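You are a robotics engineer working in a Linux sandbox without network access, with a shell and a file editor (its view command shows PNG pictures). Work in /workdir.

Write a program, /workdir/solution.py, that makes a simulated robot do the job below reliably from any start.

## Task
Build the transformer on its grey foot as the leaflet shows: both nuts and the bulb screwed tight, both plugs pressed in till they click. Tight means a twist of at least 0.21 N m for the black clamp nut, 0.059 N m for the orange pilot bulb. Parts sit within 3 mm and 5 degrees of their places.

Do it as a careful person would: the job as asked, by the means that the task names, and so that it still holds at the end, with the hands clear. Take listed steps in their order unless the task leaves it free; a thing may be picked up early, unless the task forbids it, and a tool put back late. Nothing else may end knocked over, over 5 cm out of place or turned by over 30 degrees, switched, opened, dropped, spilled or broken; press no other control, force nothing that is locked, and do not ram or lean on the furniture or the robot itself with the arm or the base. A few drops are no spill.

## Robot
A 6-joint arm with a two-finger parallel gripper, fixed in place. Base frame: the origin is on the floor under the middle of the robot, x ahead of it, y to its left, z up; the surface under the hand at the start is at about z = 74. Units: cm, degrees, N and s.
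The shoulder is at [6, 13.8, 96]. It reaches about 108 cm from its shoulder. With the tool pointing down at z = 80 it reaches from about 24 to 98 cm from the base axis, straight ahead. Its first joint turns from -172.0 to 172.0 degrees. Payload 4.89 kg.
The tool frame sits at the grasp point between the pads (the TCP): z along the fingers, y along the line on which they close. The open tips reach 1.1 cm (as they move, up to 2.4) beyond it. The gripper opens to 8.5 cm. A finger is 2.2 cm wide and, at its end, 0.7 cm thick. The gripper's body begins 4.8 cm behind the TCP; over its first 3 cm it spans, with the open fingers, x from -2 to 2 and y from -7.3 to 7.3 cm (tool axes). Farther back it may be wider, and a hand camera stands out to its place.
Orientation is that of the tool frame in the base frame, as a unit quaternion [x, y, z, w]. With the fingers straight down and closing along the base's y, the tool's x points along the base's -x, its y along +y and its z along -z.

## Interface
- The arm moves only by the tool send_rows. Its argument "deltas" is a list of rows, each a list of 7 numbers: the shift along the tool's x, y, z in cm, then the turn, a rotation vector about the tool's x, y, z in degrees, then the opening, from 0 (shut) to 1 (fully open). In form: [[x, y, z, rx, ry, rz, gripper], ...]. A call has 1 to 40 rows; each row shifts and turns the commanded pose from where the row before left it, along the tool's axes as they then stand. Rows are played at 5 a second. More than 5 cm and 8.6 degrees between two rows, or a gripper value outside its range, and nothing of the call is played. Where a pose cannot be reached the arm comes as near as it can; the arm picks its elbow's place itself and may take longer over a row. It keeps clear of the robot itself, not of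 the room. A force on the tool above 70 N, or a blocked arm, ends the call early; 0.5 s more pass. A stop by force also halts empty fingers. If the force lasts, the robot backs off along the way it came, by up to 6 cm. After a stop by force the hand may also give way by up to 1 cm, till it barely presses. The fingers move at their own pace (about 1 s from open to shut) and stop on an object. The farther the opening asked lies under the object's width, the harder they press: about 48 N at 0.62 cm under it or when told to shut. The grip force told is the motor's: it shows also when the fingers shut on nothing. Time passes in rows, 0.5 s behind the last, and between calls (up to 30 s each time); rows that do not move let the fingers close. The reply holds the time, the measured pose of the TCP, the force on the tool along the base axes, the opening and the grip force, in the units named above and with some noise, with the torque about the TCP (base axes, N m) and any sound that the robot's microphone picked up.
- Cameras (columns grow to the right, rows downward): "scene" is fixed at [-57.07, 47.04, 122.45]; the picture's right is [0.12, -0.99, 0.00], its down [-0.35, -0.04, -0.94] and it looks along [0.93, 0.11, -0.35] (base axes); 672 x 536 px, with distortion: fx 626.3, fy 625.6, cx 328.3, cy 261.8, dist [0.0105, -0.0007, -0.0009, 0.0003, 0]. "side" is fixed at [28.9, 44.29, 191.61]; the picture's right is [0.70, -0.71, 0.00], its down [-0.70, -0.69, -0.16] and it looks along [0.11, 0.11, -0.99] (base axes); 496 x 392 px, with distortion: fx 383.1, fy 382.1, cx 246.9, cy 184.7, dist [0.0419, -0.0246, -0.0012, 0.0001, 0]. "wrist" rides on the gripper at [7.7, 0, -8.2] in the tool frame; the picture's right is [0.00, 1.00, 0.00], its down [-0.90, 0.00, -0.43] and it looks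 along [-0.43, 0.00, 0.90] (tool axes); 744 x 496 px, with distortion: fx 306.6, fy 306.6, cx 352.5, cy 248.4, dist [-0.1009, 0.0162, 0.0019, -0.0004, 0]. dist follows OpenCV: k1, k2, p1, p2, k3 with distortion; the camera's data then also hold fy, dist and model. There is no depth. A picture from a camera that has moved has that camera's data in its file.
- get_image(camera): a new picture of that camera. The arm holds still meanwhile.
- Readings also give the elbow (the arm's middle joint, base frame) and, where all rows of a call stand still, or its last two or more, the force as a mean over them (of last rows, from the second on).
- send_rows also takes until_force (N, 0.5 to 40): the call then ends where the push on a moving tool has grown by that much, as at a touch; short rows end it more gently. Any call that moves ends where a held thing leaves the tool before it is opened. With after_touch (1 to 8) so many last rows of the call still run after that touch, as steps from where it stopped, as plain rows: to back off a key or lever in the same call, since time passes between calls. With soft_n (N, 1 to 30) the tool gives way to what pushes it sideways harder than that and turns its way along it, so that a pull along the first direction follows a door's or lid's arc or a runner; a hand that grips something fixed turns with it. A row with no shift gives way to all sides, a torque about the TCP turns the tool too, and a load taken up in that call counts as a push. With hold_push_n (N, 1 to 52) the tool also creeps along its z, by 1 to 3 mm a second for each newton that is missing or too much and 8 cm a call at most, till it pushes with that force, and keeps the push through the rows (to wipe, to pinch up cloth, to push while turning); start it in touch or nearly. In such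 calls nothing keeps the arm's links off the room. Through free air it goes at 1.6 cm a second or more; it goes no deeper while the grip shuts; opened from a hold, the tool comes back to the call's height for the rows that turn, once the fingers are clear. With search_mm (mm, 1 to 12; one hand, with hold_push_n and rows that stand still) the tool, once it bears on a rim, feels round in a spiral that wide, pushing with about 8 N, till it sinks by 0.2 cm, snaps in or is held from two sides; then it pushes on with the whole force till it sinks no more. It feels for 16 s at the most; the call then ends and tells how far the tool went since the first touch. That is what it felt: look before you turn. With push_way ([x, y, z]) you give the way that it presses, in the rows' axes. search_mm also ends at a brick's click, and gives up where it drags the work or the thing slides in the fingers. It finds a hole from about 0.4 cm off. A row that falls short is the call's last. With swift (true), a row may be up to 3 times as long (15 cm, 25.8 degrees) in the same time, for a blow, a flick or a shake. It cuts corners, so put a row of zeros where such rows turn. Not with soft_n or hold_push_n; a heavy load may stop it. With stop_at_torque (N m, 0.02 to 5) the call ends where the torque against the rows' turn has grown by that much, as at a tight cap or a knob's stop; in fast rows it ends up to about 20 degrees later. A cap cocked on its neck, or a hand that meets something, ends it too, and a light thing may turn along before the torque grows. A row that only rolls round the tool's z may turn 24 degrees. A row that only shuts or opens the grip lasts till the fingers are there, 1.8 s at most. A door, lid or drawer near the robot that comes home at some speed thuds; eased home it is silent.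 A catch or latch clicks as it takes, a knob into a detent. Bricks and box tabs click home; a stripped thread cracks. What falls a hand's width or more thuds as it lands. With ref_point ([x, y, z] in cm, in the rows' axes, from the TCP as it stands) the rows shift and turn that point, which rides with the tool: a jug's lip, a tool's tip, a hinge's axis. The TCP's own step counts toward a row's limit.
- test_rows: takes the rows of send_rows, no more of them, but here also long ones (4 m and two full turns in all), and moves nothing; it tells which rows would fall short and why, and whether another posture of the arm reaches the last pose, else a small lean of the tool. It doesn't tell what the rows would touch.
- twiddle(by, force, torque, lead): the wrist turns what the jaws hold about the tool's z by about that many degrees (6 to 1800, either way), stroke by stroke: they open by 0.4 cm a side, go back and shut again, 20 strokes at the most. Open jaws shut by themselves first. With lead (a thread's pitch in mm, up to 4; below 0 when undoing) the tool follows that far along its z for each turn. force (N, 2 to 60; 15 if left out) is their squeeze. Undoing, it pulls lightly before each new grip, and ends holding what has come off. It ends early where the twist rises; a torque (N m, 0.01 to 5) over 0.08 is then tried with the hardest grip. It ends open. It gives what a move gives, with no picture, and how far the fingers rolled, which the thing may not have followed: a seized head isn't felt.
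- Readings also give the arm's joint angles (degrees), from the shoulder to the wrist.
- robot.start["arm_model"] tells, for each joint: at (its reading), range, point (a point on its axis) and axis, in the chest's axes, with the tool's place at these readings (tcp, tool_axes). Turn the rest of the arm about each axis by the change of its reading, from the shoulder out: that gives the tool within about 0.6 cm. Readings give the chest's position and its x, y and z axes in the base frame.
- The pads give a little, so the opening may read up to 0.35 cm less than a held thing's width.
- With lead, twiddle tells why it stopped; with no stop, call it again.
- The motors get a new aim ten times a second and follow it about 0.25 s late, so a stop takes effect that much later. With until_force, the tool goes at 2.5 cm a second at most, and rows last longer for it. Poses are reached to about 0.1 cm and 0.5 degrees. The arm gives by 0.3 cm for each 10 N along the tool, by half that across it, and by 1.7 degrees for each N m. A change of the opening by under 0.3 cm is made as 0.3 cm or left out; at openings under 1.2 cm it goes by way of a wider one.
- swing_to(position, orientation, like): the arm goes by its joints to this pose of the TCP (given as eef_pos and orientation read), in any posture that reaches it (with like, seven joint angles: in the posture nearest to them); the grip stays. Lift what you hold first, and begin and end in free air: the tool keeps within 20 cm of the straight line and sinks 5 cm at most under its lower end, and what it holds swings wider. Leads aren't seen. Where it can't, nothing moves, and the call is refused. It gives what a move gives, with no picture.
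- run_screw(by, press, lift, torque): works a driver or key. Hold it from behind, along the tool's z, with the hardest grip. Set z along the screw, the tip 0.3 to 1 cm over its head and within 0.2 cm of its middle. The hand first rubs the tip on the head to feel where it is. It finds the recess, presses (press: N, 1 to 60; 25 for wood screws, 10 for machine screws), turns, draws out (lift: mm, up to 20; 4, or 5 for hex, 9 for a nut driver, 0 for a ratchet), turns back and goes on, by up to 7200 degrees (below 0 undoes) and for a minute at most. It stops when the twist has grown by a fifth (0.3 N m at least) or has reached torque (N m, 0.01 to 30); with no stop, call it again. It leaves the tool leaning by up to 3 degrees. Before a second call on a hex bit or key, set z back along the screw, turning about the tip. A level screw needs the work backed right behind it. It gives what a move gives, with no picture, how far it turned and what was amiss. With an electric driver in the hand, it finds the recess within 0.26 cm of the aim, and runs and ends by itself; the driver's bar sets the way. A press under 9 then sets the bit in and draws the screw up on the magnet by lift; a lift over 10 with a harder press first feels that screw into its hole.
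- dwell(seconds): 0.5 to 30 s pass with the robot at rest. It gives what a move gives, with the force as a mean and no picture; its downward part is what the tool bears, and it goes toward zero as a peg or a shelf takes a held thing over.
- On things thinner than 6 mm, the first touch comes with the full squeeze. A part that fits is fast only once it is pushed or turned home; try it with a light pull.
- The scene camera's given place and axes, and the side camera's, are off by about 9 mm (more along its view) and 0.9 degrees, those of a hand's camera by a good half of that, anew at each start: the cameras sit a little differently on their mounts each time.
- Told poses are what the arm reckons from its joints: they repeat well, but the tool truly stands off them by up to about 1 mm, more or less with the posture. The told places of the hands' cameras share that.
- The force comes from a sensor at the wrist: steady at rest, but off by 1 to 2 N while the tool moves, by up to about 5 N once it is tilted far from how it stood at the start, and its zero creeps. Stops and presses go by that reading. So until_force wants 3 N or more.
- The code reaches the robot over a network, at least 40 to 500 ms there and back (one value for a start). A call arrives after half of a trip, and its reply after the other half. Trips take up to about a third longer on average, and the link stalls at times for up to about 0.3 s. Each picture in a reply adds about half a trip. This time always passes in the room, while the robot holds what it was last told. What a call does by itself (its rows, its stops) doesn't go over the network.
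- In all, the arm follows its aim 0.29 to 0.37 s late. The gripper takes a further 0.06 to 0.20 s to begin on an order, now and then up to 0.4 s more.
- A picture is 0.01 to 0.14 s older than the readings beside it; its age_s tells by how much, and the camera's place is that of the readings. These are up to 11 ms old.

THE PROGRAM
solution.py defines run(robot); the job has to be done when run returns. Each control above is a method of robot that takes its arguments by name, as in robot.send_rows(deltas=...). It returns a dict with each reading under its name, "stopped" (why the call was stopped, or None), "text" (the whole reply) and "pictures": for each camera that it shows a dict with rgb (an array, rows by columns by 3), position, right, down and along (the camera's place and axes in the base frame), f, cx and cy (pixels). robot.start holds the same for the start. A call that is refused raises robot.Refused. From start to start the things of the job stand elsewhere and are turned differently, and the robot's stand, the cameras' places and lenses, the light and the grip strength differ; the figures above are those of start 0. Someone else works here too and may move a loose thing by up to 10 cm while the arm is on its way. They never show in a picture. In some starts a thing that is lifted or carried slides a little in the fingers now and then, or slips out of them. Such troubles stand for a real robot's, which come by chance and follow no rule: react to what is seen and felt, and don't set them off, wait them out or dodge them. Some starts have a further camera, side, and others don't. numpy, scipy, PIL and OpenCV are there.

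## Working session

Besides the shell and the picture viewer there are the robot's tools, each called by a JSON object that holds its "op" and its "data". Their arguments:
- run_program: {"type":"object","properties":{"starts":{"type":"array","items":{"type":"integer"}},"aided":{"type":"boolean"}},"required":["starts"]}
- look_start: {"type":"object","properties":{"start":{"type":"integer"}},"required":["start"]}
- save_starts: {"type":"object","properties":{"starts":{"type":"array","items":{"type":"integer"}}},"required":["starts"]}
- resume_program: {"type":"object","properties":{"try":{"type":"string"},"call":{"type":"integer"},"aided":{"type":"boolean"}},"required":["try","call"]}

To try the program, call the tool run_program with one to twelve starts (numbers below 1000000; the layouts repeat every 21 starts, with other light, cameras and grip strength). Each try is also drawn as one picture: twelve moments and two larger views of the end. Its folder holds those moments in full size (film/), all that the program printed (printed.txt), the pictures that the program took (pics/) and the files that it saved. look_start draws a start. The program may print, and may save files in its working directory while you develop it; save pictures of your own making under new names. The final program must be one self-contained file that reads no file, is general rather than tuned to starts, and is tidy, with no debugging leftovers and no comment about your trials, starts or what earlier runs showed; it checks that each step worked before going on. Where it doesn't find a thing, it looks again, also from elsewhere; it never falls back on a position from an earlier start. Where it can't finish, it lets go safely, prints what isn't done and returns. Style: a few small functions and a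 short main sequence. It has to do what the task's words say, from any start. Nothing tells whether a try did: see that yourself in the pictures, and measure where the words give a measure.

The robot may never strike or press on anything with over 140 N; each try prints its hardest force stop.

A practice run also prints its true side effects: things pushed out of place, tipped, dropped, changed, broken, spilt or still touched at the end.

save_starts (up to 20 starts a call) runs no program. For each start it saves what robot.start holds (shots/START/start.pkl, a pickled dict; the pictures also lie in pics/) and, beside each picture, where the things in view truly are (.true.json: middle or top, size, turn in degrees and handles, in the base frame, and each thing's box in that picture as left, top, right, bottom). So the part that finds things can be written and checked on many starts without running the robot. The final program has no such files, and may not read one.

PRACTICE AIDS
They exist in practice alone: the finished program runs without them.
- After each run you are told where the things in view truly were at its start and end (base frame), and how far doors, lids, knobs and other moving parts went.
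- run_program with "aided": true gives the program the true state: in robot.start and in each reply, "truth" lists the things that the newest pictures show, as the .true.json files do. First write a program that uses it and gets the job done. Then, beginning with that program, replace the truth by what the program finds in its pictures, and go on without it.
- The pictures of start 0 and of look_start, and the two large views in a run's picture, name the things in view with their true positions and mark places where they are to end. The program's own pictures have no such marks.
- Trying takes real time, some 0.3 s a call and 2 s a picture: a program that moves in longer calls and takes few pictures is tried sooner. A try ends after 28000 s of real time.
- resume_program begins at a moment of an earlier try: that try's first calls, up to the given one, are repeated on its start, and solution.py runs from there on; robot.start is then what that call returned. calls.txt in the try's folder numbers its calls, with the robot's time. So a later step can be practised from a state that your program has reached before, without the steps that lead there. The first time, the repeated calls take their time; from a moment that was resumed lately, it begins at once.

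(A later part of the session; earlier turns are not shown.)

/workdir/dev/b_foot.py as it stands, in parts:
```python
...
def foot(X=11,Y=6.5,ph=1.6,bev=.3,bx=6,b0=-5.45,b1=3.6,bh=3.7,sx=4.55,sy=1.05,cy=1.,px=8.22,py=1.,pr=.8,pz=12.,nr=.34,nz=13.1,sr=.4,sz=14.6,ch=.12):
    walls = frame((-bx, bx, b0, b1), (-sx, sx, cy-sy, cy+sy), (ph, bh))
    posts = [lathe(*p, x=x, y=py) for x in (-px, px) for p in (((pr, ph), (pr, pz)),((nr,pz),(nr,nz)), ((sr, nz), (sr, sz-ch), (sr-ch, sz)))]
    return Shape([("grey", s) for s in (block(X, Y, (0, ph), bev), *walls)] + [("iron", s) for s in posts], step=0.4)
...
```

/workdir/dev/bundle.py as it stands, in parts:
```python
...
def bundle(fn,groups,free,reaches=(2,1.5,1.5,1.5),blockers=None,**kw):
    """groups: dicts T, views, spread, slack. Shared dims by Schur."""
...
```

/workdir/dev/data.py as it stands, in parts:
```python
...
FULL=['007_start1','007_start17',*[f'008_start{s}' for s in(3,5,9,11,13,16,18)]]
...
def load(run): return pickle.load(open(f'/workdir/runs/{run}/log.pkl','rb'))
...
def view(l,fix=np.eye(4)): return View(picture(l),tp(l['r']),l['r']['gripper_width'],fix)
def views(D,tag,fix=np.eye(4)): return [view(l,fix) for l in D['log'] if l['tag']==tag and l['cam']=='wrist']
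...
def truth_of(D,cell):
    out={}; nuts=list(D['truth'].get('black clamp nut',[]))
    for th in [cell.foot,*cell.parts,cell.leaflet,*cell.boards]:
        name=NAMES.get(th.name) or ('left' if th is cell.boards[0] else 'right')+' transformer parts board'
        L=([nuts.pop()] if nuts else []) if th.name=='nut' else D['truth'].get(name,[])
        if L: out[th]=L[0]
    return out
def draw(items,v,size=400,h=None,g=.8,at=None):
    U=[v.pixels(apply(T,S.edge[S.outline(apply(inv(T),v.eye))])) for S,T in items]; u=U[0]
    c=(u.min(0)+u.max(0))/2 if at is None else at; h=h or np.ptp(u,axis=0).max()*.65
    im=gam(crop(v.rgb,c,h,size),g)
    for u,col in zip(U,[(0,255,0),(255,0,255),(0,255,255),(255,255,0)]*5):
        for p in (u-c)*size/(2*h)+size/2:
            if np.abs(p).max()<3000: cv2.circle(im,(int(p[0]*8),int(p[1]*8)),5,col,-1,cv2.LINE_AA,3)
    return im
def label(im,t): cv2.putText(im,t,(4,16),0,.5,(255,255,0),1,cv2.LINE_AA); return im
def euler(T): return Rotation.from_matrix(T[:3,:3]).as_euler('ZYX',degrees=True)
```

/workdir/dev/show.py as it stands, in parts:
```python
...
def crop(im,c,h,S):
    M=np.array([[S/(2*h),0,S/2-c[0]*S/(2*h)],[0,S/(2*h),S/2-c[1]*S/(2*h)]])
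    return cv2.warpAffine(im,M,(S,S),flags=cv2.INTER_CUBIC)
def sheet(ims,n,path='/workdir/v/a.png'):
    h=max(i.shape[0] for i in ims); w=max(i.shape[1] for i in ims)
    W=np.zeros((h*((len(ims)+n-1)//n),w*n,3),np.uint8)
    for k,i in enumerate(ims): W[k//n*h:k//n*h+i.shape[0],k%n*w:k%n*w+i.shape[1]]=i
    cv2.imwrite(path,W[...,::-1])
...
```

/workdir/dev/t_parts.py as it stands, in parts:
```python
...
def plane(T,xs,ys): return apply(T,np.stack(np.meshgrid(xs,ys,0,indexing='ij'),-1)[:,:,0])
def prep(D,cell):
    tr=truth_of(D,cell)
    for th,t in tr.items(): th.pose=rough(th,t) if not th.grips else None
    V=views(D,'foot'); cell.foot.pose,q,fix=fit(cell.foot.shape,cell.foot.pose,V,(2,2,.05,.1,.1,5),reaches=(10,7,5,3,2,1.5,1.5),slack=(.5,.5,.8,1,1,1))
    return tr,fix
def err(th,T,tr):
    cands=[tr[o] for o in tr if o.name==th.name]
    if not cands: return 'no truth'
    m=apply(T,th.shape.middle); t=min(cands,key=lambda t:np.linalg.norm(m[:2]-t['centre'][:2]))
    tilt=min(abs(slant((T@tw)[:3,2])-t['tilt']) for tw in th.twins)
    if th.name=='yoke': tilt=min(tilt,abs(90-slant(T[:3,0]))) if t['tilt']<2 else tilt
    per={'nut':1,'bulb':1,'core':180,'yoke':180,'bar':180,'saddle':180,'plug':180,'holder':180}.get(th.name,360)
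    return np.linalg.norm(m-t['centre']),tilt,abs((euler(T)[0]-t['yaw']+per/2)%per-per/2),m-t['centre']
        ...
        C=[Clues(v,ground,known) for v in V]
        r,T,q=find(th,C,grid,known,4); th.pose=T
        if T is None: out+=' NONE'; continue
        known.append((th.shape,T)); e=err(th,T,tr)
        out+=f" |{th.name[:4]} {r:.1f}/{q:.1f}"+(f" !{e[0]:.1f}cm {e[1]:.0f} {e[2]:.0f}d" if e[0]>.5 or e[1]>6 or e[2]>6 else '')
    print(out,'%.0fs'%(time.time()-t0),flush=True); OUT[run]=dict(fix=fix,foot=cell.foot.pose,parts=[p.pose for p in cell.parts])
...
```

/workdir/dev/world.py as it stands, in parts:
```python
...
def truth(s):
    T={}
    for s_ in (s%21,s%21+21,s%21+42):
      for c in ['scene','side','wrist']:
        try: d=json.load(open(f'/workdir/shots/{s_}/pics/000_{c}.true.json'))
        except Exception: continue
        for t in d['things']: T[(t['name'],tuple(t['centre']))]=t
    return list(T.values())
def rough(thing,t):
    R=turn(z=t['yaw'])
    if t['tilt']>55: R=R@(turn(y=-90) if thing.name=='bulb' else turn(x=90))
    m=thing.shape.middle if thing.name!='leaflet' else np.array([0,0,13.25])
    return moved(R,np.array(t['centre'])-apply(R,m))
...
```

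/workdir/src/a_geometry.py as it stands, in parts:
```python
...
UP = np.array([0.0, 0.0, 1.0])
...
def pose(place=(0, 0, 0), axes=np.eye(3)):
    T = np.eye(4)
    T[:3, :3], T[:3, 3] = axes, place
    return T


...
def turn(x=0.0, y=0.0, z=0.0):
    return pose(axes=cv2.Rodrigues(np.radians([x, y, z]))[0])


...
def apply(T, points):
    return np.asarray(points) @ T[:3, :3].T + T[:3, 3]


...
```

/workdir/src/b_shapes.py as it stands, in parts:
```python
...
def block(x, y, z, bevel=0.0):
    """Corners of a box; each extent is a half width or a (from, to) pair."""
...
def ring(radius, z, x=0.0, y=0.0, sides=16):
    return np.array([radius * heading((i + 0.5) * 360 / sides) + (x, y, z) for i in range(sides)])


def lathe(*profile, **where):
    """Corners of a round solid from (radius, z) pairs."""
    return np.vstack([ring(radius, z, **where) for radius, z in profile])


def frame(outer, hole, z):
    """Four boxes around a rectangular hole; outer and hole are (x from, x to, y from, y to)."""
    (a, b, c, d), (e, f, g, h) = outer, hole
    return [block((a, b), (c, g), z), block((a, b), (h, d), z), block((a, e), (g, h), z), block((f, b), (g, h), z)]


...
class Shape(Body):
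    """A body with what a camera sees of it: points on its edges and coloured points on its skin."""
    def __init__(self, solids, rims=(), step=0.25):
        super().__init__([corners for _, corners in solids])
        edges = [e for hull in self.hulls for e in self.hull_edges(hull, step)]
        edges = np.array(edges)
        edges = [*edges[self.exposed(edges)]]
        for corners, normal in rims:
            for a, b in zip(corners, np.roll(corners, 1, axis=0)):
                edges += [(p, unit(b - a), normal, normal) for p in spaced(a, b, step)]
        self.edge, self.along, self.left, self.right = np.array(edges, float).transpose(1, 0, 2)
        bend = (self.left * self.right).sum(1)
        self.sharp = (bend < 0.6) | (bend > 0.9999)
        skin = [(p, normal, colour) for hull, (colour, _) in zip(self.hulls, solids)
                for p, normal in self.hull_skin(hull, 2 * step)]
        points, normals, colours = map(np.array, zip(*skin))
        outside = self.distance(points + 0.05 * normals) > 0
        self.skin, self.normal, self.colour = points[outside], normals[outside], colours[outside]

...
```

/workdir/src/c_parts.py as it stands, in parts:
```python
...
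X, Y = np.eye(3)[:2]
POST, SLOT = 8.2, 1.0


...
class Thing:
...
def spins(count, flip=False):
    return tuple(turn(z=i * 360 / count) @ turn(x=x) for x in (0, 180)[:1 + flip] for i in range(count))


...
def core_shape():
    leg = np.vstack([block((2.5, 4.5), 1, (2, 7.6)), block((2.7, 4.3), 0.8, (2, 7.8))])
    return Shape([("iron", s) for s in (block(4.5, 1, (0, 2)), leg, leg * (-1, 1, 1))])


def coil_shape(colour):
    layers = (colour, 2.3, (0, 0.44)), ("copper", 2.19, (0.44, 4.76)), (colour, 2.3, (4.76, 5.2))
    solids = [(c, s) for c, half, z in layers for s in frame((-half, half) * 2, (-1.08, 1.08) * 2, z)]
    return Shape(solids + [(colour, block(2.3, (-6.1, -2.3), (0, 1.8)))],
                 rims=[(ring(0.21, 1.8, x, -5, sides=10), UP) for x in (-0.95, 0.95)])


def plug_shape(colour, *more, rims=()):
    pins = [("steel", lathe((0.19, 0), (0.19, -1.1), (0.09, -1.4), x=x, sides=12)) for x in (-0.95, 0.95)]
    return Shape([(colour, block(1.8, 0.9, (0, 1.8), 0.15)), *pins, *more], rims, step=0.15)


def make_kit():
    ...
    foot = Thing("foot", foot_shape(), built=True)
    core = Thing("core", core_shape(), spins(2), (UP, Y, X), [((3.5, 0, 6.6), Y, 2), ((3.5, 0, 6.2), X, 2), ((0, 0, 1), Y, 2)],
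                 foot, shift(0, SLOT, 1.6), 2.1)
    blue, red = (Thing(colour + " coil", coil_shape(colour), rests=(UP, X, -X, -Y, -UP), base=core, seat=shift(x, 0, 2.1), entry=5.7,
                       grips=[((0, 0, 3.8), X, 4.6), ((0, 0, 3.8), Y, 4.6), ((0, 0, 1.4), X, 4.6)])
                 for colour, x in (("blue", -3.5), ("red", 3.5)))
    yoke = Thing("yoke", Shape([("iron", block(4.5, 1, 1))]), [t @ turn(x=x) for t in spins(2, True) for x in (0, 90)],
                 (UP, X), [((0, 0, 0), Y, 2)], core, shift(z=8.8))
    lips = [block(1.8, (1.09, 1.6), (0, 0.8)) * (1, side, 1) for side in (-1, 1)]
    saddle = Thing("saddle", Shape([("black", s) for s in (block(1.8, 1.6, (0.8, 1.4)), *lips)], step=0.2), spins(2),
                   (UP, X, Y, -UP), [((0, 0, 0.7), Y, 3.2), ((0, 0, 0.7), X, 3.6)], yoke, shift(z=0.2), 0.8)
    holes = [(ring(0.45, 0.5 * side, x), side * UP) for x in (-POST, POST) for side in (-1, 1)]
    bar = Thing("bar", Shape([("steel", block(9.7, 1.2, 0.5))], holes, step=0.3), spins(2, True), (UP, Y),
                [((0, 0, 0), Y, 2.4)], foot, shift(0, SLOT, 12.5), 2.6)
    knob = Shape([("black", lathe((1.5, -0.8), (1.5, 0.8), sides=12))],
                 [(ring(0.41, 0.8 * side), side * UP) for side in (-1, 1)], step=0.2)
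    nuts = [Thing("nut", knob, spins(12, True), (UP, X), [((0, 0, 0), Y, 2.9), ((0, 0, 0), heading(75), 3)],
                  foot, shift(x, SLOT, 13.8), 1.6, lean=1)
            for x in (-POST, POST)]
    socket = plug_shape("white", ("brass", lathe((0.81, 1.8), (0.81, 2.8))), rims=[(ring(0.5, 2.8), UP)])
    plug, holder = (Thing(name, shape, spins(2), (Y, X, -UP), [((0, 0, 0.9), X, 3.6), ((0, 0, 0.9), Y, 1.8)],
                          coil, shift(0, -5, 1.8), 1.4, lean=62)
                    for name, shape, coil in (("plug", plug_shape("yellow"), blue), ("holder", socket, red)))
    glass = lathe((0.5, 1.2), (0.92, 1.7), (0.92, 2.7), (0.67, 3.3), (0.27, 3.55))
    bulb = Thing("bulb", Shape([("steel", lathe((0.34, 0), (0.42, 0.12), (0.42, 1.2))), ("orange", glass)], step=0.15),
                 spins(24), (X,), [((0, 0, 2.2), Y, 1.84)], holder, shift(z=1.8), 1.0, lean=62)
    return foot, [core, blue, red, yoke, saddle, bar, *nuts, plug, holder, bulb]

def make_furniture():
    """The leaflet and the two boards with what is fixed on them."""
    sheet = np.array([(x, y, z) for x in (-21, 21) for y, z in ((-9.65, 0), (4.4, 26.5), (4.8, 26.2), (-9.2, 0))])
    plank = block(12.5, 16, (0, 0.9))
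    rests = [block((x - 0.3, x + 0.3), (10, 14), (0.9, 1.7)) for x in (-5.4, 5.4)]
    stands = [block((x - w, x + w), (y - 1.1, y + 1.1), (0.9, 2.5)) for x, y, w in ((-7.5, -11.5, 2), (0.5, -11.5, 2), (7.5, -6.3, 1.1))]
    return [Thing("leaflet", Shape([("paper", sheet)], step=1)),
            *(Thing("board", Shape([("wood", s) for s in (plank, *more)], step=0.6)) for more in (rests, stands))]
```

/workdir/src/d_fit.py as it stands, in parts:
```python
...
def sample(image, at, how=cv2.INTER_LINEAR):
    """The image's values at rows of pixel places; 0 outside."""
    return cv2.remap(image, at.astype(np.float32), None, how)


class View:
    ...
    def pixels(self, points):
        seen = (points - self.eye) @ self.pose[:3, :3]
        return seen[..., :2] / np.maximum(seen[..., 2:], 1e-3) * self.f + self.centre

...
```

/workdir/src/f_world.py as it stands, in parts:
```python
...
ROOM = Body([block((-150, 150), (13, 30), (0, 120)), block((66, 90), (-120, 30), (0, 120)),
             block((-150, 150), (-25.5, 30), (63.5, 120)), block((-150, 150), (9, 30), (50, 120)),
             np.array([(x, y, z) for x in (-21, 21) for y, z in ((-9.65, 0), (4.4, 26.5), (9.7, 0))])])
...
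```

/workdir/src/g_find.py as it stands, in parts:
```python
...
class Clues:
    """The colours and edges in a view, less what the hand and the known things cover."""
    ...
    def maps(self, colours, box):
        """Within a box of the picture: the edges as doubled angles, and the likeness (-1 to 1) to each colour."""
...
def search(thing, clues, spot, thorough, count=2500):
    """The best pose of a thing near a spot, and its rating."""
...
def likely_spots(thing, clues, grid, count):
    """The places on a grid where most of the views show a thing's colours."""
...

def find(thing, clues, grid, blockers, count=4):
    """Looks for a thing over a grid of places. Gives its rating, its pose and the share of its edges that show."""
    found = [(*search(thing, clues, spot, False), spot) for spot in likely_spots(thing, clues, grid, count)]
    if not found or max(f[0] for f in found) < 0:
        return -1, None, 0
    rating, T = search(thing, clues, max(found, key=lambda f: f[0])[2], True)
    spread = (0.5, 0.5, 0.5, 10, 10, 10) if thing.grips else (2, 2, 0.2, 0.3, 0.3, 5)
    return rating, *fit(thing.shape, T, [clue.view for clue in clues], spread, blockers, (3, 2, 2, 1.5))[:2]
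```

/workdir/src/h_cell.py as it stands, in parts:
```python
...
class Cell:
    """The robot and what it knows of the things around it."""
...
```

```bash
cd /workdir && python - <<'E'
p='src/g_find.py'; s=open(p).read()
i=s.index('def find(')
s=s[:i]+'''def find(thing, clues, grid, blockers, count=4):
    """Looks for a thing over a grid of places. Gives how sure it is (about 1 at best) and the pose."""
    spread = (0.5, 0.5, 0.5, 10, 10, 10) if thing.grips else (2, 2, 0.2, 0.3, 0.3, 5)

    def trial(spot, thorough):
        rating, T = search(thing, clues, spot, thorough)
        if rating <= 0:
            return 0, None, spot
        T, share, _ = fit(thing.shape, T, [clue.view for clue in clues], spread, blockers, (3, 2, 2, 1.5)[not thorough:])
        return min(rating, 1.5) * share, T, spot

    trials = sorted((trial(spot, False) for spot in likely_spots(thing, clues, grid, count)), key=lambda t: -t[0])
    trials += [trial(spot, True) for merit, _, spot in trials[:2] if merit > 0.6 * trials[0][0]]
    return max(trials, key=lambda t: t[0], default=(0, None))[:2]
'''
open(p,'w').write(s)
p='dev/t_parts.py'; s=open(p).read()
s=s.replace("r,T,q=find","r,T=find").replace("{r:.1f}/{q:.1f}","{r:.1f}")
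open(p,'w').write(s)
E
cd dev && cat > t_close.py <<'E'
from t_parts import *
cell=Cell(Fake); OUT={}
for run in (FULL if len(sys.argv)<2 else sys.argv[1:]):
    D=load(run); tr,fix=prep(D,cell); t0=time.time(); L=cell.leaflet.pose; out=run[4:].ljust(8); OUT[run]=dict(fix=fix,foot=cell.foot.pose,parts=[],idx=[])
    ground=plane(L,np.arange(-50,60,2),np.arange(-54,6,2)).reshape(-1,3)
    for th in cell.parts:
        if th in tr: th.pose=rough(th,tr[th])
    for k,th in enumerate(cell.parts):
        idx=[i for i,l in enumerate(D['log']) if l['tag']==th.name]
        if th.name=='nut': idx=idx[2*(k-6):2*(k-6)+2]
        OUT[run]['idx'].append(idx); OUT[run]['parts'].append(None)
        if len(idx)<2: continue
        V=[view(D['log'][i],fix) for i in idx]
        known=[(t.shape,t.pose) for t in (cell.foot,*cell.parts) if t is not th and t.pose is not None]+[(ROOM,L)]
        c=apply(th.pose,th.shape.middle); grid=plane(pose((*c[:2],74)),np.arange(-12,12,.5),np.arange(-12,12,.5))
        r,T=find(th,[Clues(v,ground,known) for v in V],grid,known,2)
        if T is None: out+=' NONE'; continue
        OUT[run]['parts'][-1]=T; e=err(th,T,tr)
        out+=f" |{th.name[:4]} {r:.1f}"+(f" !{e[0]:.1f}cm {e[1]:.0f} {e[2]:.0f}d" if e[0]>.3 or e[1]>4 or e[2]>4 else '')
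    print(out,'%.0fs'%(time.time()-t0),flush=True)
pickle.dump(OUT,open('close.pkl','wb'))
E
(OMP_NUM_THREADS=1 python t_parts.py > /tmp/a.txt &) ; OMP_NUM_THREADS=1 python t_close.py; sleep 100; cat /tmp/a.txt
```

```text
start1   |core 0.5 |blue 1.2 |red  1.1 |yoke 0.9 |sadd 1.2 |bar 1.2 !0.2cm 7 0d |nut 1.1 |nut 1.1 |plug 1.3 |hold 1.2 |bulb 1.2 7s
start17  |core 0.9 |blue 1.2 |red  1.2 |yoke 1.0 |sadd 1.2 |bar 1.2 |nut 0.9 |nut 1.0 |plug 1.3 |hold 0.9 |bulb 1.2 6s
start3   |core 0.6 |blue 1.1 |red  1.1 |yoke 1.0 |sadd 0.7 !0.3cm 147 1d |bar 1.3 |nut 1.1 !0.1cm 5 0d |nut 1.1 !0.0cm 5 0d |plug 1.2 |hold 1.2 |bulb 1.2 7s
start5   |core 0.4 |blue 1.0 |red  1.1 |yoke 1.0 |sadd 0.8 |bar 1.1 !0.1cm 13 0d |nut 1.1 !0.0cm 4 0d |nut 1.0 |plug 1.2 |hold 0.9 |bulb 1.2 7s
start9   |core 0.5 |blue 1.1 |red  0.9 |yoke 1.2 |sadd 0.9 |bar 1.2 !0.1cm 4 0d |nut 0.7 |nut 0.9 |plug 1.1 |hold 1.3 |bulb 1.0 6s
start11  |core 0.4 |blue 1.3 |red  1.1 |yoke 0.9 |sadd 0.5 !0.2cm 136 2d |bar 1.2 !0.1cm 10 0d |nut 1.2 !0.1cm 5 0d |nut 1.0 |plug 1.2 |hold 1.1 |bulb 0.6 !1.8cm 1 0d 7s
start13  |core 0.4 |blue 1.2 |red  1.0 |yoke 0.8 |sadd 1.0 |bar 1.4 |nut 0.9 |nut 0.9 !0.1cm 4 0d |plug 1.3 |hold 1.2 |bulb 1.1 7s
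start16  |core 0.5 |blue 1.0 |red  1.0 |yoke 0.9 |sadd 1.1 |bar 1.1 |nut 1.0 |nut 0.9 |plug 1.3 |hold 1.1 |bulb 0.9 7s
start18  |core 0.5 |blue 0.9 |red  1.1 |yoke 1.1 |sadd 1.2 !0.1cm 4 0d |bar 1.1 |nut 1.2 |nut 1.1 |plug 1.3 |hold 1.3 |bulb 1.3 6s
start1   |blue 1.2 |red  1.1 |plug 0.9 |bulb 0.8 |sadd 0.6 !0.2cm 169 85d |nut 0.9 |nut 0.8 |bar 1.2 |hold 0.8 |core 0.6 |yoke 0.8 23s
start17  |blue 1.3 |red  1.3 |plug 1.1 |bulb 0.8 |sadd 1.0 |nut 1.0 |nut 0.7 |bar 1.1 |hold 0.9 |core 0.9 |yoke 0.9 24s
start3   |blue 1.3 |red  1.2 |plug 1.0 |bulb 0.9 |sadd 0.9 |nut 1.0 |nut 0.7 |bar 1.3 |hold 0.7 |core 0.5 |yoke 0.9 26s
start5   |blue 1.0 |red  1.2 |plug 1.1 |bulb 0.6 |sadd 0.5 !0.2cm 137 0d |nut 0.8 |nut 0.8 |bar 1.3 !0.1cm 7 0d |hold 0.8 |core 0.7 |yoke 0.8 24s
start9   |blue 1.0 |red  0.9 |plug 1.0 |bulb 0.6 !0.1cm 12 0d |sadd 0.5 !0.3cm 136 1d |nut 0.8 |nut 0.5 |bar 1.1 !0.1cm 8 0d |hold 0.6 |core 0.5 |yoke 0.7 23s
start11  |blue 1.2 |red  1.1 |plug 1.1 |bulb 0.2 !33.7cm 15 0d |sadd 1.0 |nut 0.9 |nut 0.9 |bar 1.2 |hold 0.7 |core 0.5 |yoke 0.7 25s
```

```bash
cd /workdir/dev && tail -3 /tmp/a.txt; cat > show_close.py <<'E'
from t_parts import *
OUT=pickle.load(open('close.pkl','rb')); cell=Cell(Fake); ims=[]
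for a in sys.argv[1:]:
    s,i,j=a.split(':'); run=[r for r in FULL if r.endswith('start'+s)][0]; D=load(run); o=OUT[run]; th=cell.parts[int(i)]; T=o['parts'][int(i)]
    v=view(D['log'][o['idx'][int(i)][int(j)]],o['fix']); g=.45 if th.name in('saddle','nut') else .9
    at=v.pixels(apply(T,(8,0,0) if th.name=='bar' else th.shape.middle)); h=45 if th.shape.radius<4 or th.name=='bar' else 80
    ims.append(label(gam(crop(v.rgb,at,h,250),g),a)); ims.append(draw([(th.shape,T)],v,250,h=h,g=g,at=at))
sheet(ims,6)
E
OMP_NUM_THREADS=1 python show_close.py 3:4:0 3:4:1 5:4:0 5:4:1 11:4:0 9:4:0 5:5:0 5:5:1 11:5:1 3:6:0 3:7:1 9:6:0 5:0:0 13:0:1 18:0:1
```

```text
start5   |blue 1.0 |red  1.2 |plug 1.1 |bulb 0.6 |sadd 0.5 !0.2cm 137 0d |nut 0.8 |nut 0.8 |bar 1.3 !0.1cm 7 0d |hold 0.8 |core 0.7 |yoke 0.8 24s
start9   |blue 1.0 |red  0.9 |plug 1.0 |bulb 0.6 !0.1cm 12 0d |sadd 0.5 !0.3cm 136 1d |nut 0.8 |nut 0.5 |bar 1.1 !0.1cm 8 0d |hold 0.6 |core 0.5 |yoke 0.7 23s
start11  |blue 1.2 |red  1.1 |plug 1.1 |bulb 0.2 !33.7cm 15 0d |sadd 1.0 |nut 0.9 |nut 0.9 |bar 1.2 |hold 0.7 |core 0.5 |yoke 0.7 25s
```

View /workdir/v/a.png

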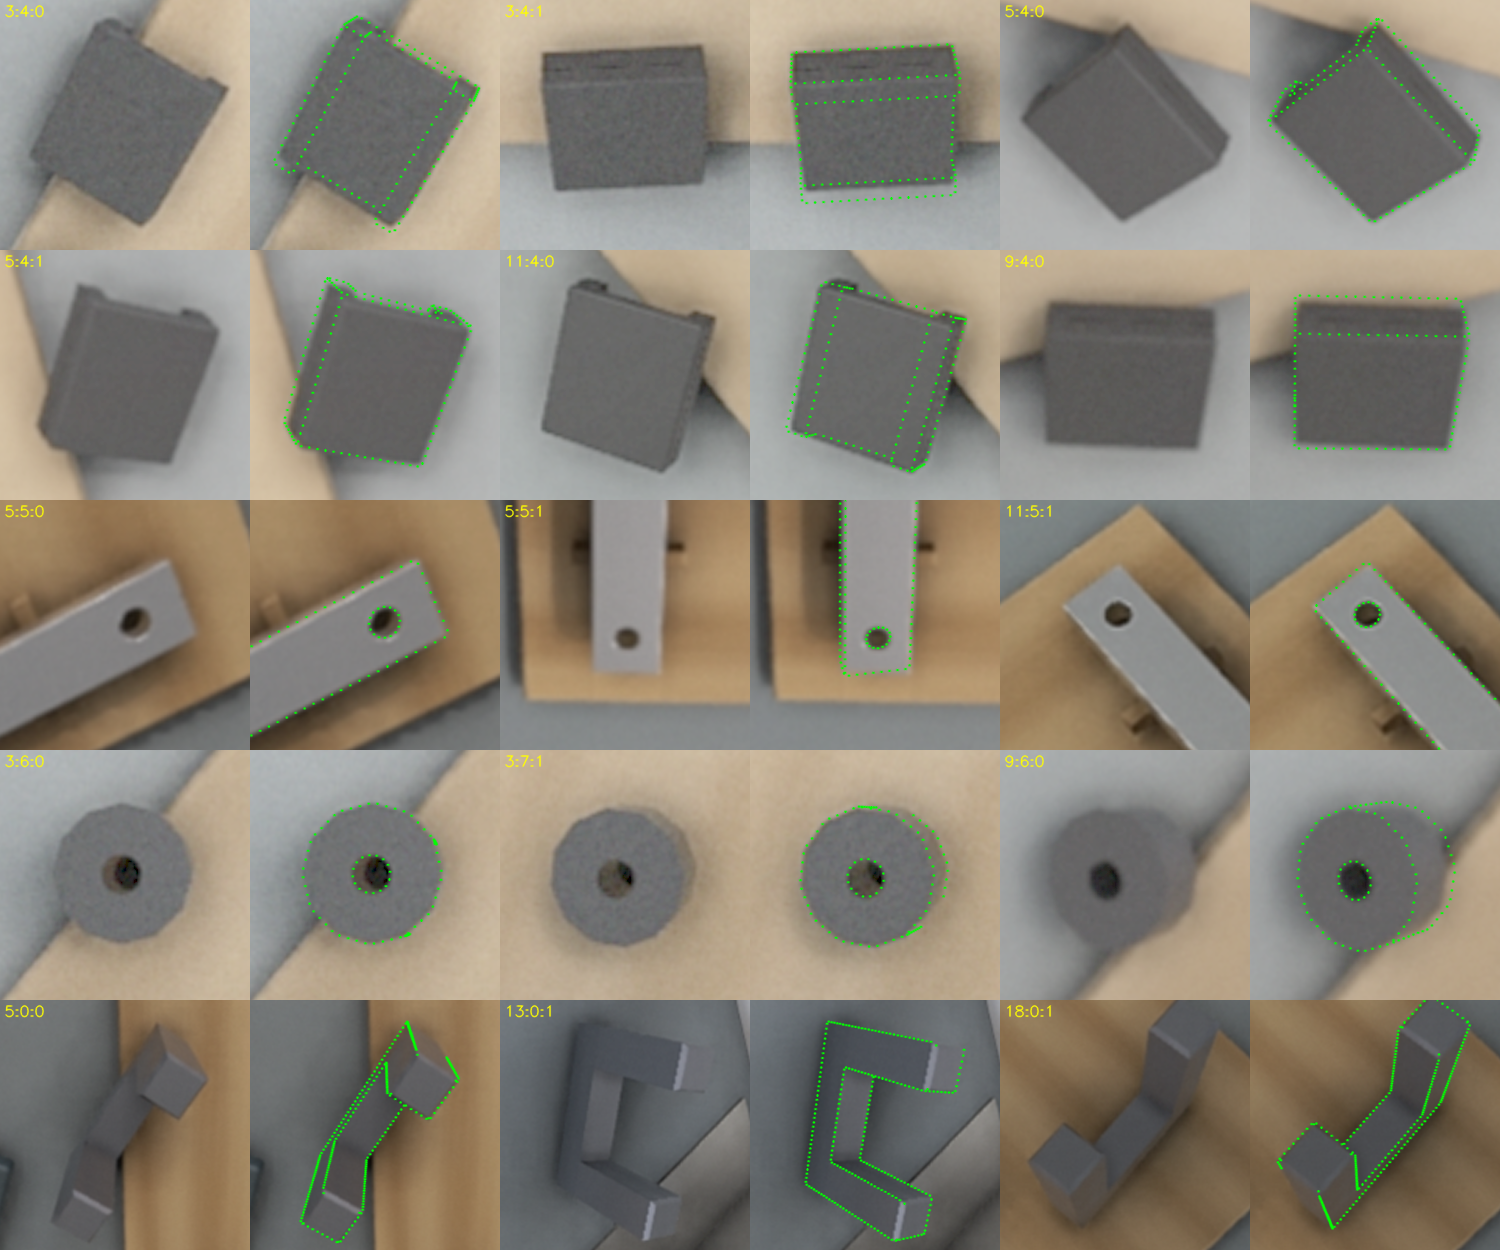

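```bash
cd /workdir && sed -i 's/self.sharp = (bend < 0.6)/self.sharp = (bend < 0.75)/' src/b_shapes.py && cd dev && cat > b_parts.py <<'E'
from bundle import *
from t_parts import prep,err
OUT=pickle.load(open('close.pkl','rb')); cell=Cell(Fake)
def core(X=4.5,Y=1.,h=2.,i=2.5,top=7.8,c=.2,cz=.2):
    leg = np.vstack([block((i, X), Y, (h, top-cz)), block((i+c, X-c), Y-c, (h, top))])
    return Shape([("iron", s) for s in (block(X, Y, (0, h)), leg, leg * (-1, 1, 1))])
def coil(H=2.3,C=2.19,f=.44,g=4.76,top=5.2,hole=1.08,ty=-6.1,th=1.8,hx=.95,hy=-5.,hr=.21):
    layers = ('red', H, (0, f)), ("copper", C, (f, g)), ('red', H, (g, top))
    solids = [(c, s) for c, half, z in layers for s in frame((-half, half) * 2, (-hole, hole) * 2, z)]
    return Shape(solids + [('red', block(H, (ty, -H), (0, th)))], rims=[(ring(hr, th, x, hy, sides=10), UP) for x in (-hx, hx)])
def yoke(X=4.5,Y=1.,Z=1.): return Shape([("iron", block(X,Y,Z))])
def saddle(X=1.8,Y=1.6,i=1.09,m=.8,top=1.4,b=.12):
    lips = [block(X, (i, Y), (0, m+.3),b) * (1, side, 1) for side in (-1, 1)]
    return Shape([("black", s) for s in (block(X, Y, (m, top),b), *lips)], step=0.2)
def bar(X=9.7,Y=1.2,Z=.5,r=.45,p=8.2):
    return Shape([("steel", block(X,Y,Z))], [(ring(r, Z * side, x), side * UP) for x in (-p, p) for side in (-1, 1)], step=0.3)
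def nut(R=1.5,lo=-.5,r=.41):
    return Shape([("black", lathe((R, lo), (R, 0.8), sides=12))],[(ring(r, 0.8), UP)], step=0.2)
def plug(X=1.8,Y=.9,top=1.8,b=.15,r=.19,p=.95,l=1.4,tip=.3):
    pins = [("steel", lathe((r, 0), (r, tip-l), (0.09, -l), x=x, sides=12)) for x in (-p, p)]
    return Shape([('yellow', block(X,Y, (0, top), b)), *pins], step=0.15)
def holder(X=1.8,Y=.9,top=1.8,b=.15,r=.19,p=.95,l=1.4,R=.81,st=2.8,hr=.5):
    pins = [("steel", lathe((r, 0), (r, .3-l), (0.09, -l), x=x, sides=12)) for x in (-p, p)]
    return Shape([('yellow', block(X,Y, (0, top), b)), *pins,("brass", lathe((R, top), (R, st)))],[(ring(hr, st), UP)], step=0.15)
def bulb(r0=.34,r=.42,z1=1.2,r1=.5,R=.92,z2=1.7,z3=2.7,r4=.67,z4=3.3,r5=.27,top=3.55):
    return Shape([("steel", lathe((r0, 0), (r, 0.12), (r, z1))), ("orange", lathe((r1, z1), (R, z2), (R, z3), (r4, z4), (r5, top)))], step=0.15)
J={'core':(core,[0]),'coil':(coil,[1,2]),'yoke':(yoke,[3]),'saddle':(saddle,[4]),'bar':(bar,[5]),'nut':(nut,[6,7]),'plug':(plug,[8]),'holder':(holder,[9]),'bulb':(bulb,[10])}
for name in sys.argv[1:]:
    fn,ks=J[name]; G=[]
    for run,o in OUT.items():
        D=load(run); tr=truth_of(D,cell)
        for k in ks:
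            T=o['parts'][k]; th=cell.parts[k]
            if T is None or err(th,T,tr)[0]>.4 or (name=='saddle' and T[2,2]<0): continue
            if name=='nut' and T[2,2]<0: T=T@turn(x=180)
            spread=(.3,.3,.3,5,5,5)
            if name=='bar': T=pose(T[:3,3])@turn(z=euler(T)[0]); spread=(.3,.3,.3,.1,.1,5)
            G.append(dict(T=T,views=[view(D['log'][i],o['fix']) for i in o['idx'][k]],spread=spread,t=min([tr[p] for p in tr if p.name==th.name],key=lambda t:np.linalg.norm(T[:3,3]-t['centre']))))
    free=list(inspect.signature(fn).parameters); kw=bundle(fn,G,free,reaches=(2,2,1.5,1.5,1.5,1.5,1.5,1.5)); S=fn(**kw)
    E=np.array([apply(g['T'],S.middle if name!='nut' else (0,0,0))-g['t']['centre'] for g in G]); print('   n',len(G),'size',G[0]['t']['size'],'err mean',E.mean(0),'sd',E.std(0))
E
(OMP_NUM_THREADS=1 python b_parts.py core coil yoke > /tmp/a.txt &) ; OMP_NUM_THREADS=1 python b_parts.py saddle bar nut plug holder bulb; sleep 5; cat /tmp/a.txt
```

```text
saddle res 0.489 X=1.870(57) Y=1.667(57) i=0.979(61) m=0.539(77) top=1.290(113) b=0.063(57)
   n 7 size [3.6, 3.2, 1.4] err mean [0.   0.   0.09] sd [0.04 0.08 0.09]
bar res 0.192 X=9.726(7) Y=1.241(2) Z=0.017(9) r=0.413(4) p=8.228(7)
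   n 9 size [19.4, 2.4, 1.0] err mean [-0.02 -0.01  0.45] sd [0.05 0.05 0.06]
nut res 0.212 R=1.499(2) lo=-0.441(12) r=0.406(3)
   n 18 size [3.0, 3.0, 1.6] err mean [-0.01  0.02  0.05] sd [0.04 0.08 0.05]
plug res 0.281 X=1.807(5) Y=0.856(10) top=1.836(9) b=0.166(15) r=0.188(4) p=0.950(3) l=1.421(39) tip=0.364(67)
   n 9 size [3.6, 1.8, 3.2] err mean [-0.03  0.02  0.08] sd [0.05 0.07 0.07]
holder res 0.282 X=1.806(4) Y=0.826(10) top=1.827(7) b=0.114(13) r=0.186(4) p=0.951(3) l=1.399(22) R=0.798(5) st=2.830(6) hr=0.575(24)
   n 9 size [3.6, 1.8, 4.2] err mean [-0.01  0.01  0.08] sd [0.05 0.06 0.04]
bulb res 0.232 r0=0.337(22) r=0.429(5) z1=1.213(11) r1=0.516(14) R=0.922(5) z2=1.704(19) z3=2.689(32) r4=0.681(18) z4=3.261(22) r5=0.242(41) top=3.532(18)
   n 8 size [1.8, 1.8, 3.6] err mean [0.02 0.03 0.04] sd [0.05 0.09 0.04]
core res 0.221 X=4.506(3) Y=1.005(2) h=1.938(13) i=2.505(3) top=7.752(15) c=0.147(3) cz=0.222(15)
   n 9 size [9.0, 2.0, 7.8] err mean [-0.02  0.01  0.09] sd [0.05 0.07 0.05]
coil res 0.261 H=2.297(1) C=2.185(2) f=0.035(19) g=4.752(17) top=5.149(15) hole=1.043(2) ty=-6.212(4) th=1.787(15) hx=0.953(4) hy=-5.016(5) hr=0.180(3)
   n 18 size [4.6, 8.4, 5.2] err mean [-0.02  0.01  0.05] sd [0.06 0.08 0.07]
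yoke res 0.202 X=4.489(5) Y=0.987(2) Z=0.991(5)
   n 9 size [9.0, 2.0, 2.0] err mean [-0.05  0.    0.05] sd [0.04 0.06 0.05]
```

```bash
cd /workdir/dev && sed -i 's/top=1.4,b=.12/top=1.4/; s/(0, m+.3),b)/(0, m))/; s/(m, top),b)/(m, top))/' b_parts.py && OMP_NUM_THREADS=1 python b_parts.py saddle; cat > show2.py <<'E'
from t_parts import *
OUT=pickle.load(open('close.pkl','rb')); cell=Cell(Fake); ims=[]
for s,i,j in ((17,1,1),(3,2,1),(18,2,1),(16,2,0)):
    run=[r for r in FULL if r.endswith(f'start{s}')][0]; D=load(run); o=OUT[run]; th=cell.parts[int(i)]; T=o['parts'][int(i)]
    v=view(D['log'][o['idx'][int(i)][int(j)]],o['fix']); ims.append(draw([(th.shape,T)],v,375,h=75,g=.7))
for s in (17,3):
    run=[r for r in FULL if r.endswith(f'start{s}')][0]; D=load(run); o=OUT[run]; tr=truth_of(D,cell); th=cell.boards[1]; T=rough(th,tr[th]); V=views(D,'stands',o['fix'])
    T=fit(th.shape,T,V,(1,1,.2,.3,.3,3))[0]
    for v,p in zip(V,((0.5,-11.5,2),(7.5,-6.3,2))): ims.append(draw([(th.shape,T)],v,375,h=45,at=v.pixels(apply(T,p))))
sheet(ims,4)
E
OMP_NUM_THREADS=1 python show2.py
```

```text
saddle res 0.228 X=1.794(4) Y=1.589(4) i=1.062(14) m=0.710(40) top=1.192(18)
   n 7 size [3.6, 3.2, 1.4] err mean [0.   0.   0.08] sd [0.04 0.08 0.09]
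```

View /workdir/v/a.png

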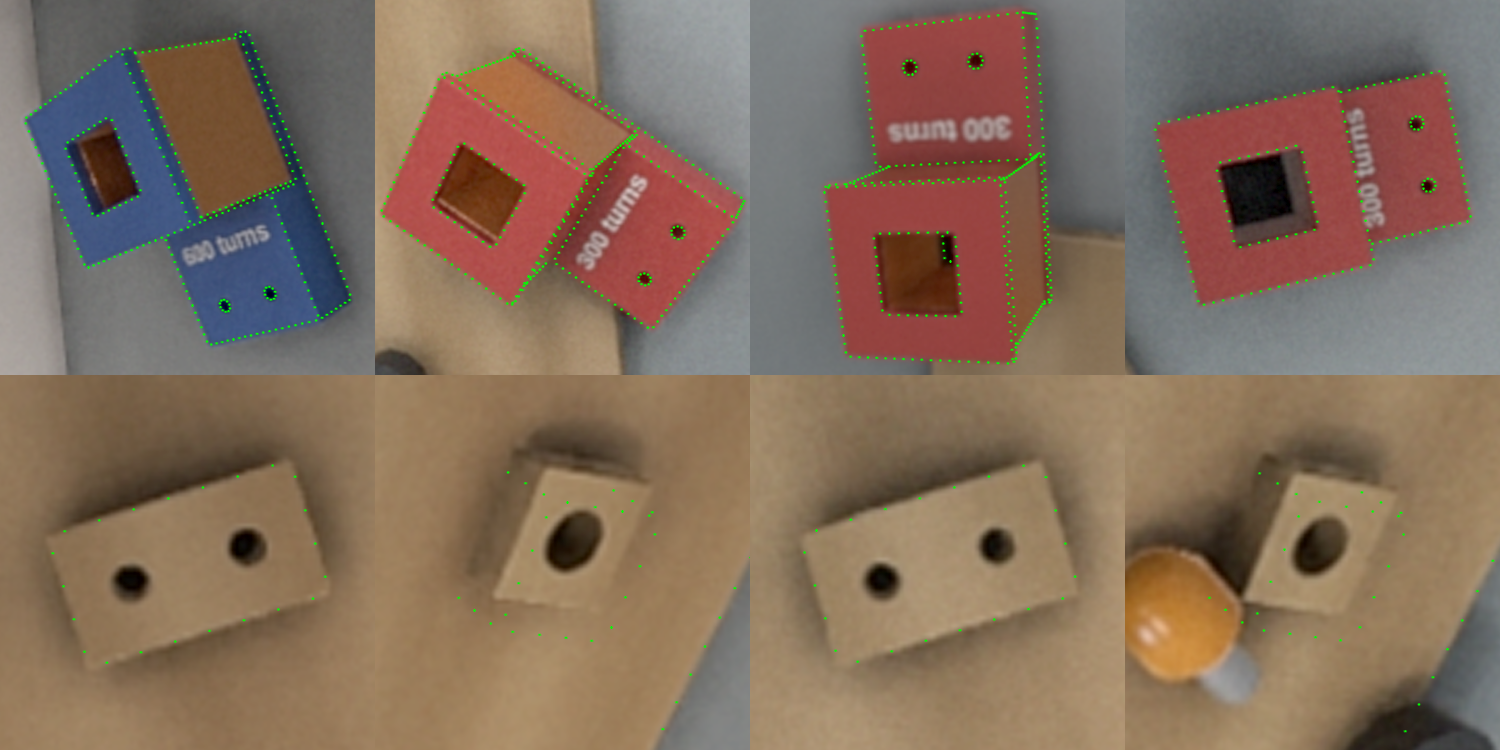

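```bash
cd /workdir/dev && cat > b_board.py <<'E'
from bundle import *
from t_parts import prep,err
OUT=pickle.load(open('close.pkl','rb')); cell=Cell(Fake)
def board(X=12.5,Y=16.,h=.9,x1=-7.5,x2=.5,y1=-11.5,w=2.,d=1.1,t=2.5,r=.3,x3=7.5,y3=-6.4,w3=1.,t3=2.6,r3=.5):
    S=[block(X,Y,(0,h))]+[block((x-w,x+w),(y1-d,y1+d),(h,t)) for x in (x1,x2)]+[block((x3-w3,x3+w3),(y3-w3,y3+w3),(h,t3))]
    return Shape([('wood',s) for s in S],[(ring(r,t,x+e,y1,sides=10),UP) for x in (x1,x2) for e in (-.95,.95)]+[(ring(r3,t3,x3,y3),UP)],step=.3)
G=[]
for run,o in OUT.items():
    D=load(run); tr=truth_of(D,cell); th=cell.boards[1]; T=rough(th,tr[th]); T[2,3]=74; V=views(D,'stands',o['fix'])+views(D,'survey',o['fix'])[-4:]
    T=fit(board(),T,V,(1,1,.01,.1,.1,3))[0]; G.append(dict(T=T,views=V,spread=(.3,.3,.01,.1,.1,2)))
print(tr[th]['size'],tr[th]['centre'],tr[cell.boards[0]]['size'])
bundle(board,G,list(inspect.signature(board).parameters),reaches=(4,3,3,2,2,1.5,1.5,1.5,1.5))
import world
for s in range(21):
    T=world.truth(s); L=[t for t in T if 'leaflet' in t['name']]; B=[t for t in T if 'board' in t['name']]
    if L: print(s,[(t['name'][0],round((t['yaw']-L[0]['yaw']+180)%360-180),apply(inv(rough(cell.leaflet,L[0])),t['centre'])[:2].round()) for t in B][:2])
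E
OMP_NUM_THREADS=1 python b_board.py
```

```text
[25.0, 32.0, 2.5] [66.6, -28.8, 75.2] [25.0, 32.0, 1.7]
board res 0.319 X=12.474(2) Y=15.980(2) h=0.891(5) x1=-7.501(3) x2=0.492(4) y1=-11.486(3) w=1.991(2) d=1.102(2) t=2.575(6) r=0.259(2) x3=7.548(7) y3=-6.307(6) w3=1.040(4) t3=2.582(12) r3=0.456(8)
1 [('l', 15, array([-36., -26.])), ('r', 13, array([ 34., -28.]))]
13 [('l', 0, array([-27., -29.]))]
17 [('l', 9, array([-34., -26.]))]
18 [('l', 31, array([-34., -30.]))]
```

```bash
cd /workdir && python - <<'E'
p='src/c_parts.py'; s=open(p).read()
s=s.replace("block((2.7, 4.3), 0.8, (2, 7.8))","block((2.66, 4.34), 0.84, (2, 7.8))")
s=s.replace("frame((-half, half) * 2, (-1.08, 1.08) * 2, z)","frame((-half, half) * 2, (-1.05, 1.05) * 2, z)")
s=s.replace("block(2.3, (-6.1, -2.3), (0, 1.8))","block(2.3, (-6.2, -2.3), (0, 1.8))").replace("ring(0.21, 1.8, x, -5, sides=10)","ring(0.19, 1.8, x, -5, sides=10)")
s=s.replace("block(1.8, 0.9, (0, 1.8), 0.15))","block(1.78, 0.87, (0.02, 1.8)))")
s=s.replace("block(1.8, (1.09, 1.6), (0, 0.8))","block(1.79, (1.07, 1.59), (0.05, 0.8))").replace("block(1.8, 1.6, (0.8, 1.4))","block(1.79, 1.59, (0.8, 1.33))")
s=s.replace("(ring(0.45, 0.5 * side, x), side * UP)","(ring(0.42, 0.5 * side, x), side * UP)").replace("block(9.7, 1.2, 0.5)","block(9.7, 1.21, 0.5)")
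s=s.replace('''lathe((1.5, -0.8), (1.5, 0.8), sides=12))],''','''lathe((1.5, -0.45), (1.5, 0.8), sides=12)), ("black", lathe((0.9, -0.8), (0.9, -0.45)))],''').replace("spins(12, True), (UP, X)","spins(12), (UP, X, -UP)")
s=s.replace("lathe((0.81, 1.8), (0.81, 2.8))","lathe((0.8, 1.8), (0.8, 2.8))")
i=s.index("    stands = [")
s=s[:i]+'''    stands = [block((x - w, x + w), (y - d, y + d), (0.9, 2.5)) for (x, y), w, d in zip(STANDS, (2, 2, 1.04), (1.1, 1.1, 1.04))]
    holes = [ring(0.26, 2.5, x + side, y, sides=10) for x, y in STANDS[:2] for side in (-0.95, 0.95)] + [ring(0.46, 2.5, *STANDS[2])]
    return [Thing("leaflet", Shape([("paper", sheet)], step=1)),
            Thing("board", Shape([("wood", s) for s in (plank, *rests)], step=0.6)),
            Thing("board", Shape([("wood", s) for s in (plank, *stands)], [(hole, UP) for hole in holes], step=0.4))]
'''
s=s.replace("POST, SLOT = 8.2, 1.0","POST, SLOT = 8.2, 1.0\nSTANDS = (-7.5, -11.5), (0.5, -11.5), (7.5, -6.3)")
open(p,'w').write(s)
E
cd dev && cat > t_wall.py <<'E'
from t_parts import *
cell=Cell(Fake); ims=[]
for run in FULL:
    D=load(run); tr,fix=prep(D,cell); L=cell.leaflet.pose
    V=views(D,'wide',fix)+views(D,'foot',fix)+views(D,'survey',fix); ground=plane(L,np.arange(-50,60,2),np.arange(-54,6,2)).reshape(-1,3)
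    C=[Clues(v,ground,[(cell.leaflet.shape,L)]) for v in V]; out=[]
    for g,ax,ts in ((plane(L,np.arange(50,80,.5),np.arange(-40,0,1.)),1,np.arange(50,80,.5)),(plane(L,np.r_[-50:-25,25:50]*1.,np.arange(0,25,.5)),0,np.arange(0,25,.5))):
        a=0;n=.01
        for c in C:
            at=c.view.pixels(g); a=a+sample(c.maps(['bench'],np.s_[::2,::2])[1][...,0],at/2).sum(ax); n=n+sample(c.open,at).sum(ax)
        pr=a/n; out.append(ts[np.argmin(np.diff(ndimage.gaussian_filter1d(pr,1)))]+.25)
    print(run,out,L[:2,3],euler(L)[0].round(),'corner',apply(L,(*out,0))[:2])
E
OMP_NUM_THREADS=1 python t_wall.py
```

```text
007_start1 [np.float64(78.25), np.float64(24.25)] [88.1 -8. ] -90.0 corner [112.35 -86.25]
007_start17 [np.float64(65.25), np.float64(0.75)] [38.  83.1] 0.0 corner [103.25  83.85]
008_start3 [np.float64(65.25), np.float64(22.75)] [38.  83.1] 0.0 corner [103.25 105.85]
008_start5 [np.float64(73.75), np.float64(12.25)] [93.1 17. ] -90.0 corner [105.35 -56.75]
008_start9 [np.float64(67.75), np.float64(0.25)] [88.4 -9.3] -90.0 corner [ 88.65 -77.05]
008_start11 [np.float64(67.25), np.float64(10.75)] [38.  83.1] 0.0 corner [105.25  93.85]
008_start13 [np.float64(61.25), np.float64(23.75)] [73.3 65.6] -45.0 corner [133.4   39.08]
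008_start16 [np.float64(50.75), np.float64(13.25)] [43.  83.1] 0.0 corner [93.75 96.35]
008_start18 [np.float64(76.25), np.float64(1.25)] [93.1  7. ] -90.0 corner [ 94.35 -69.25]
```

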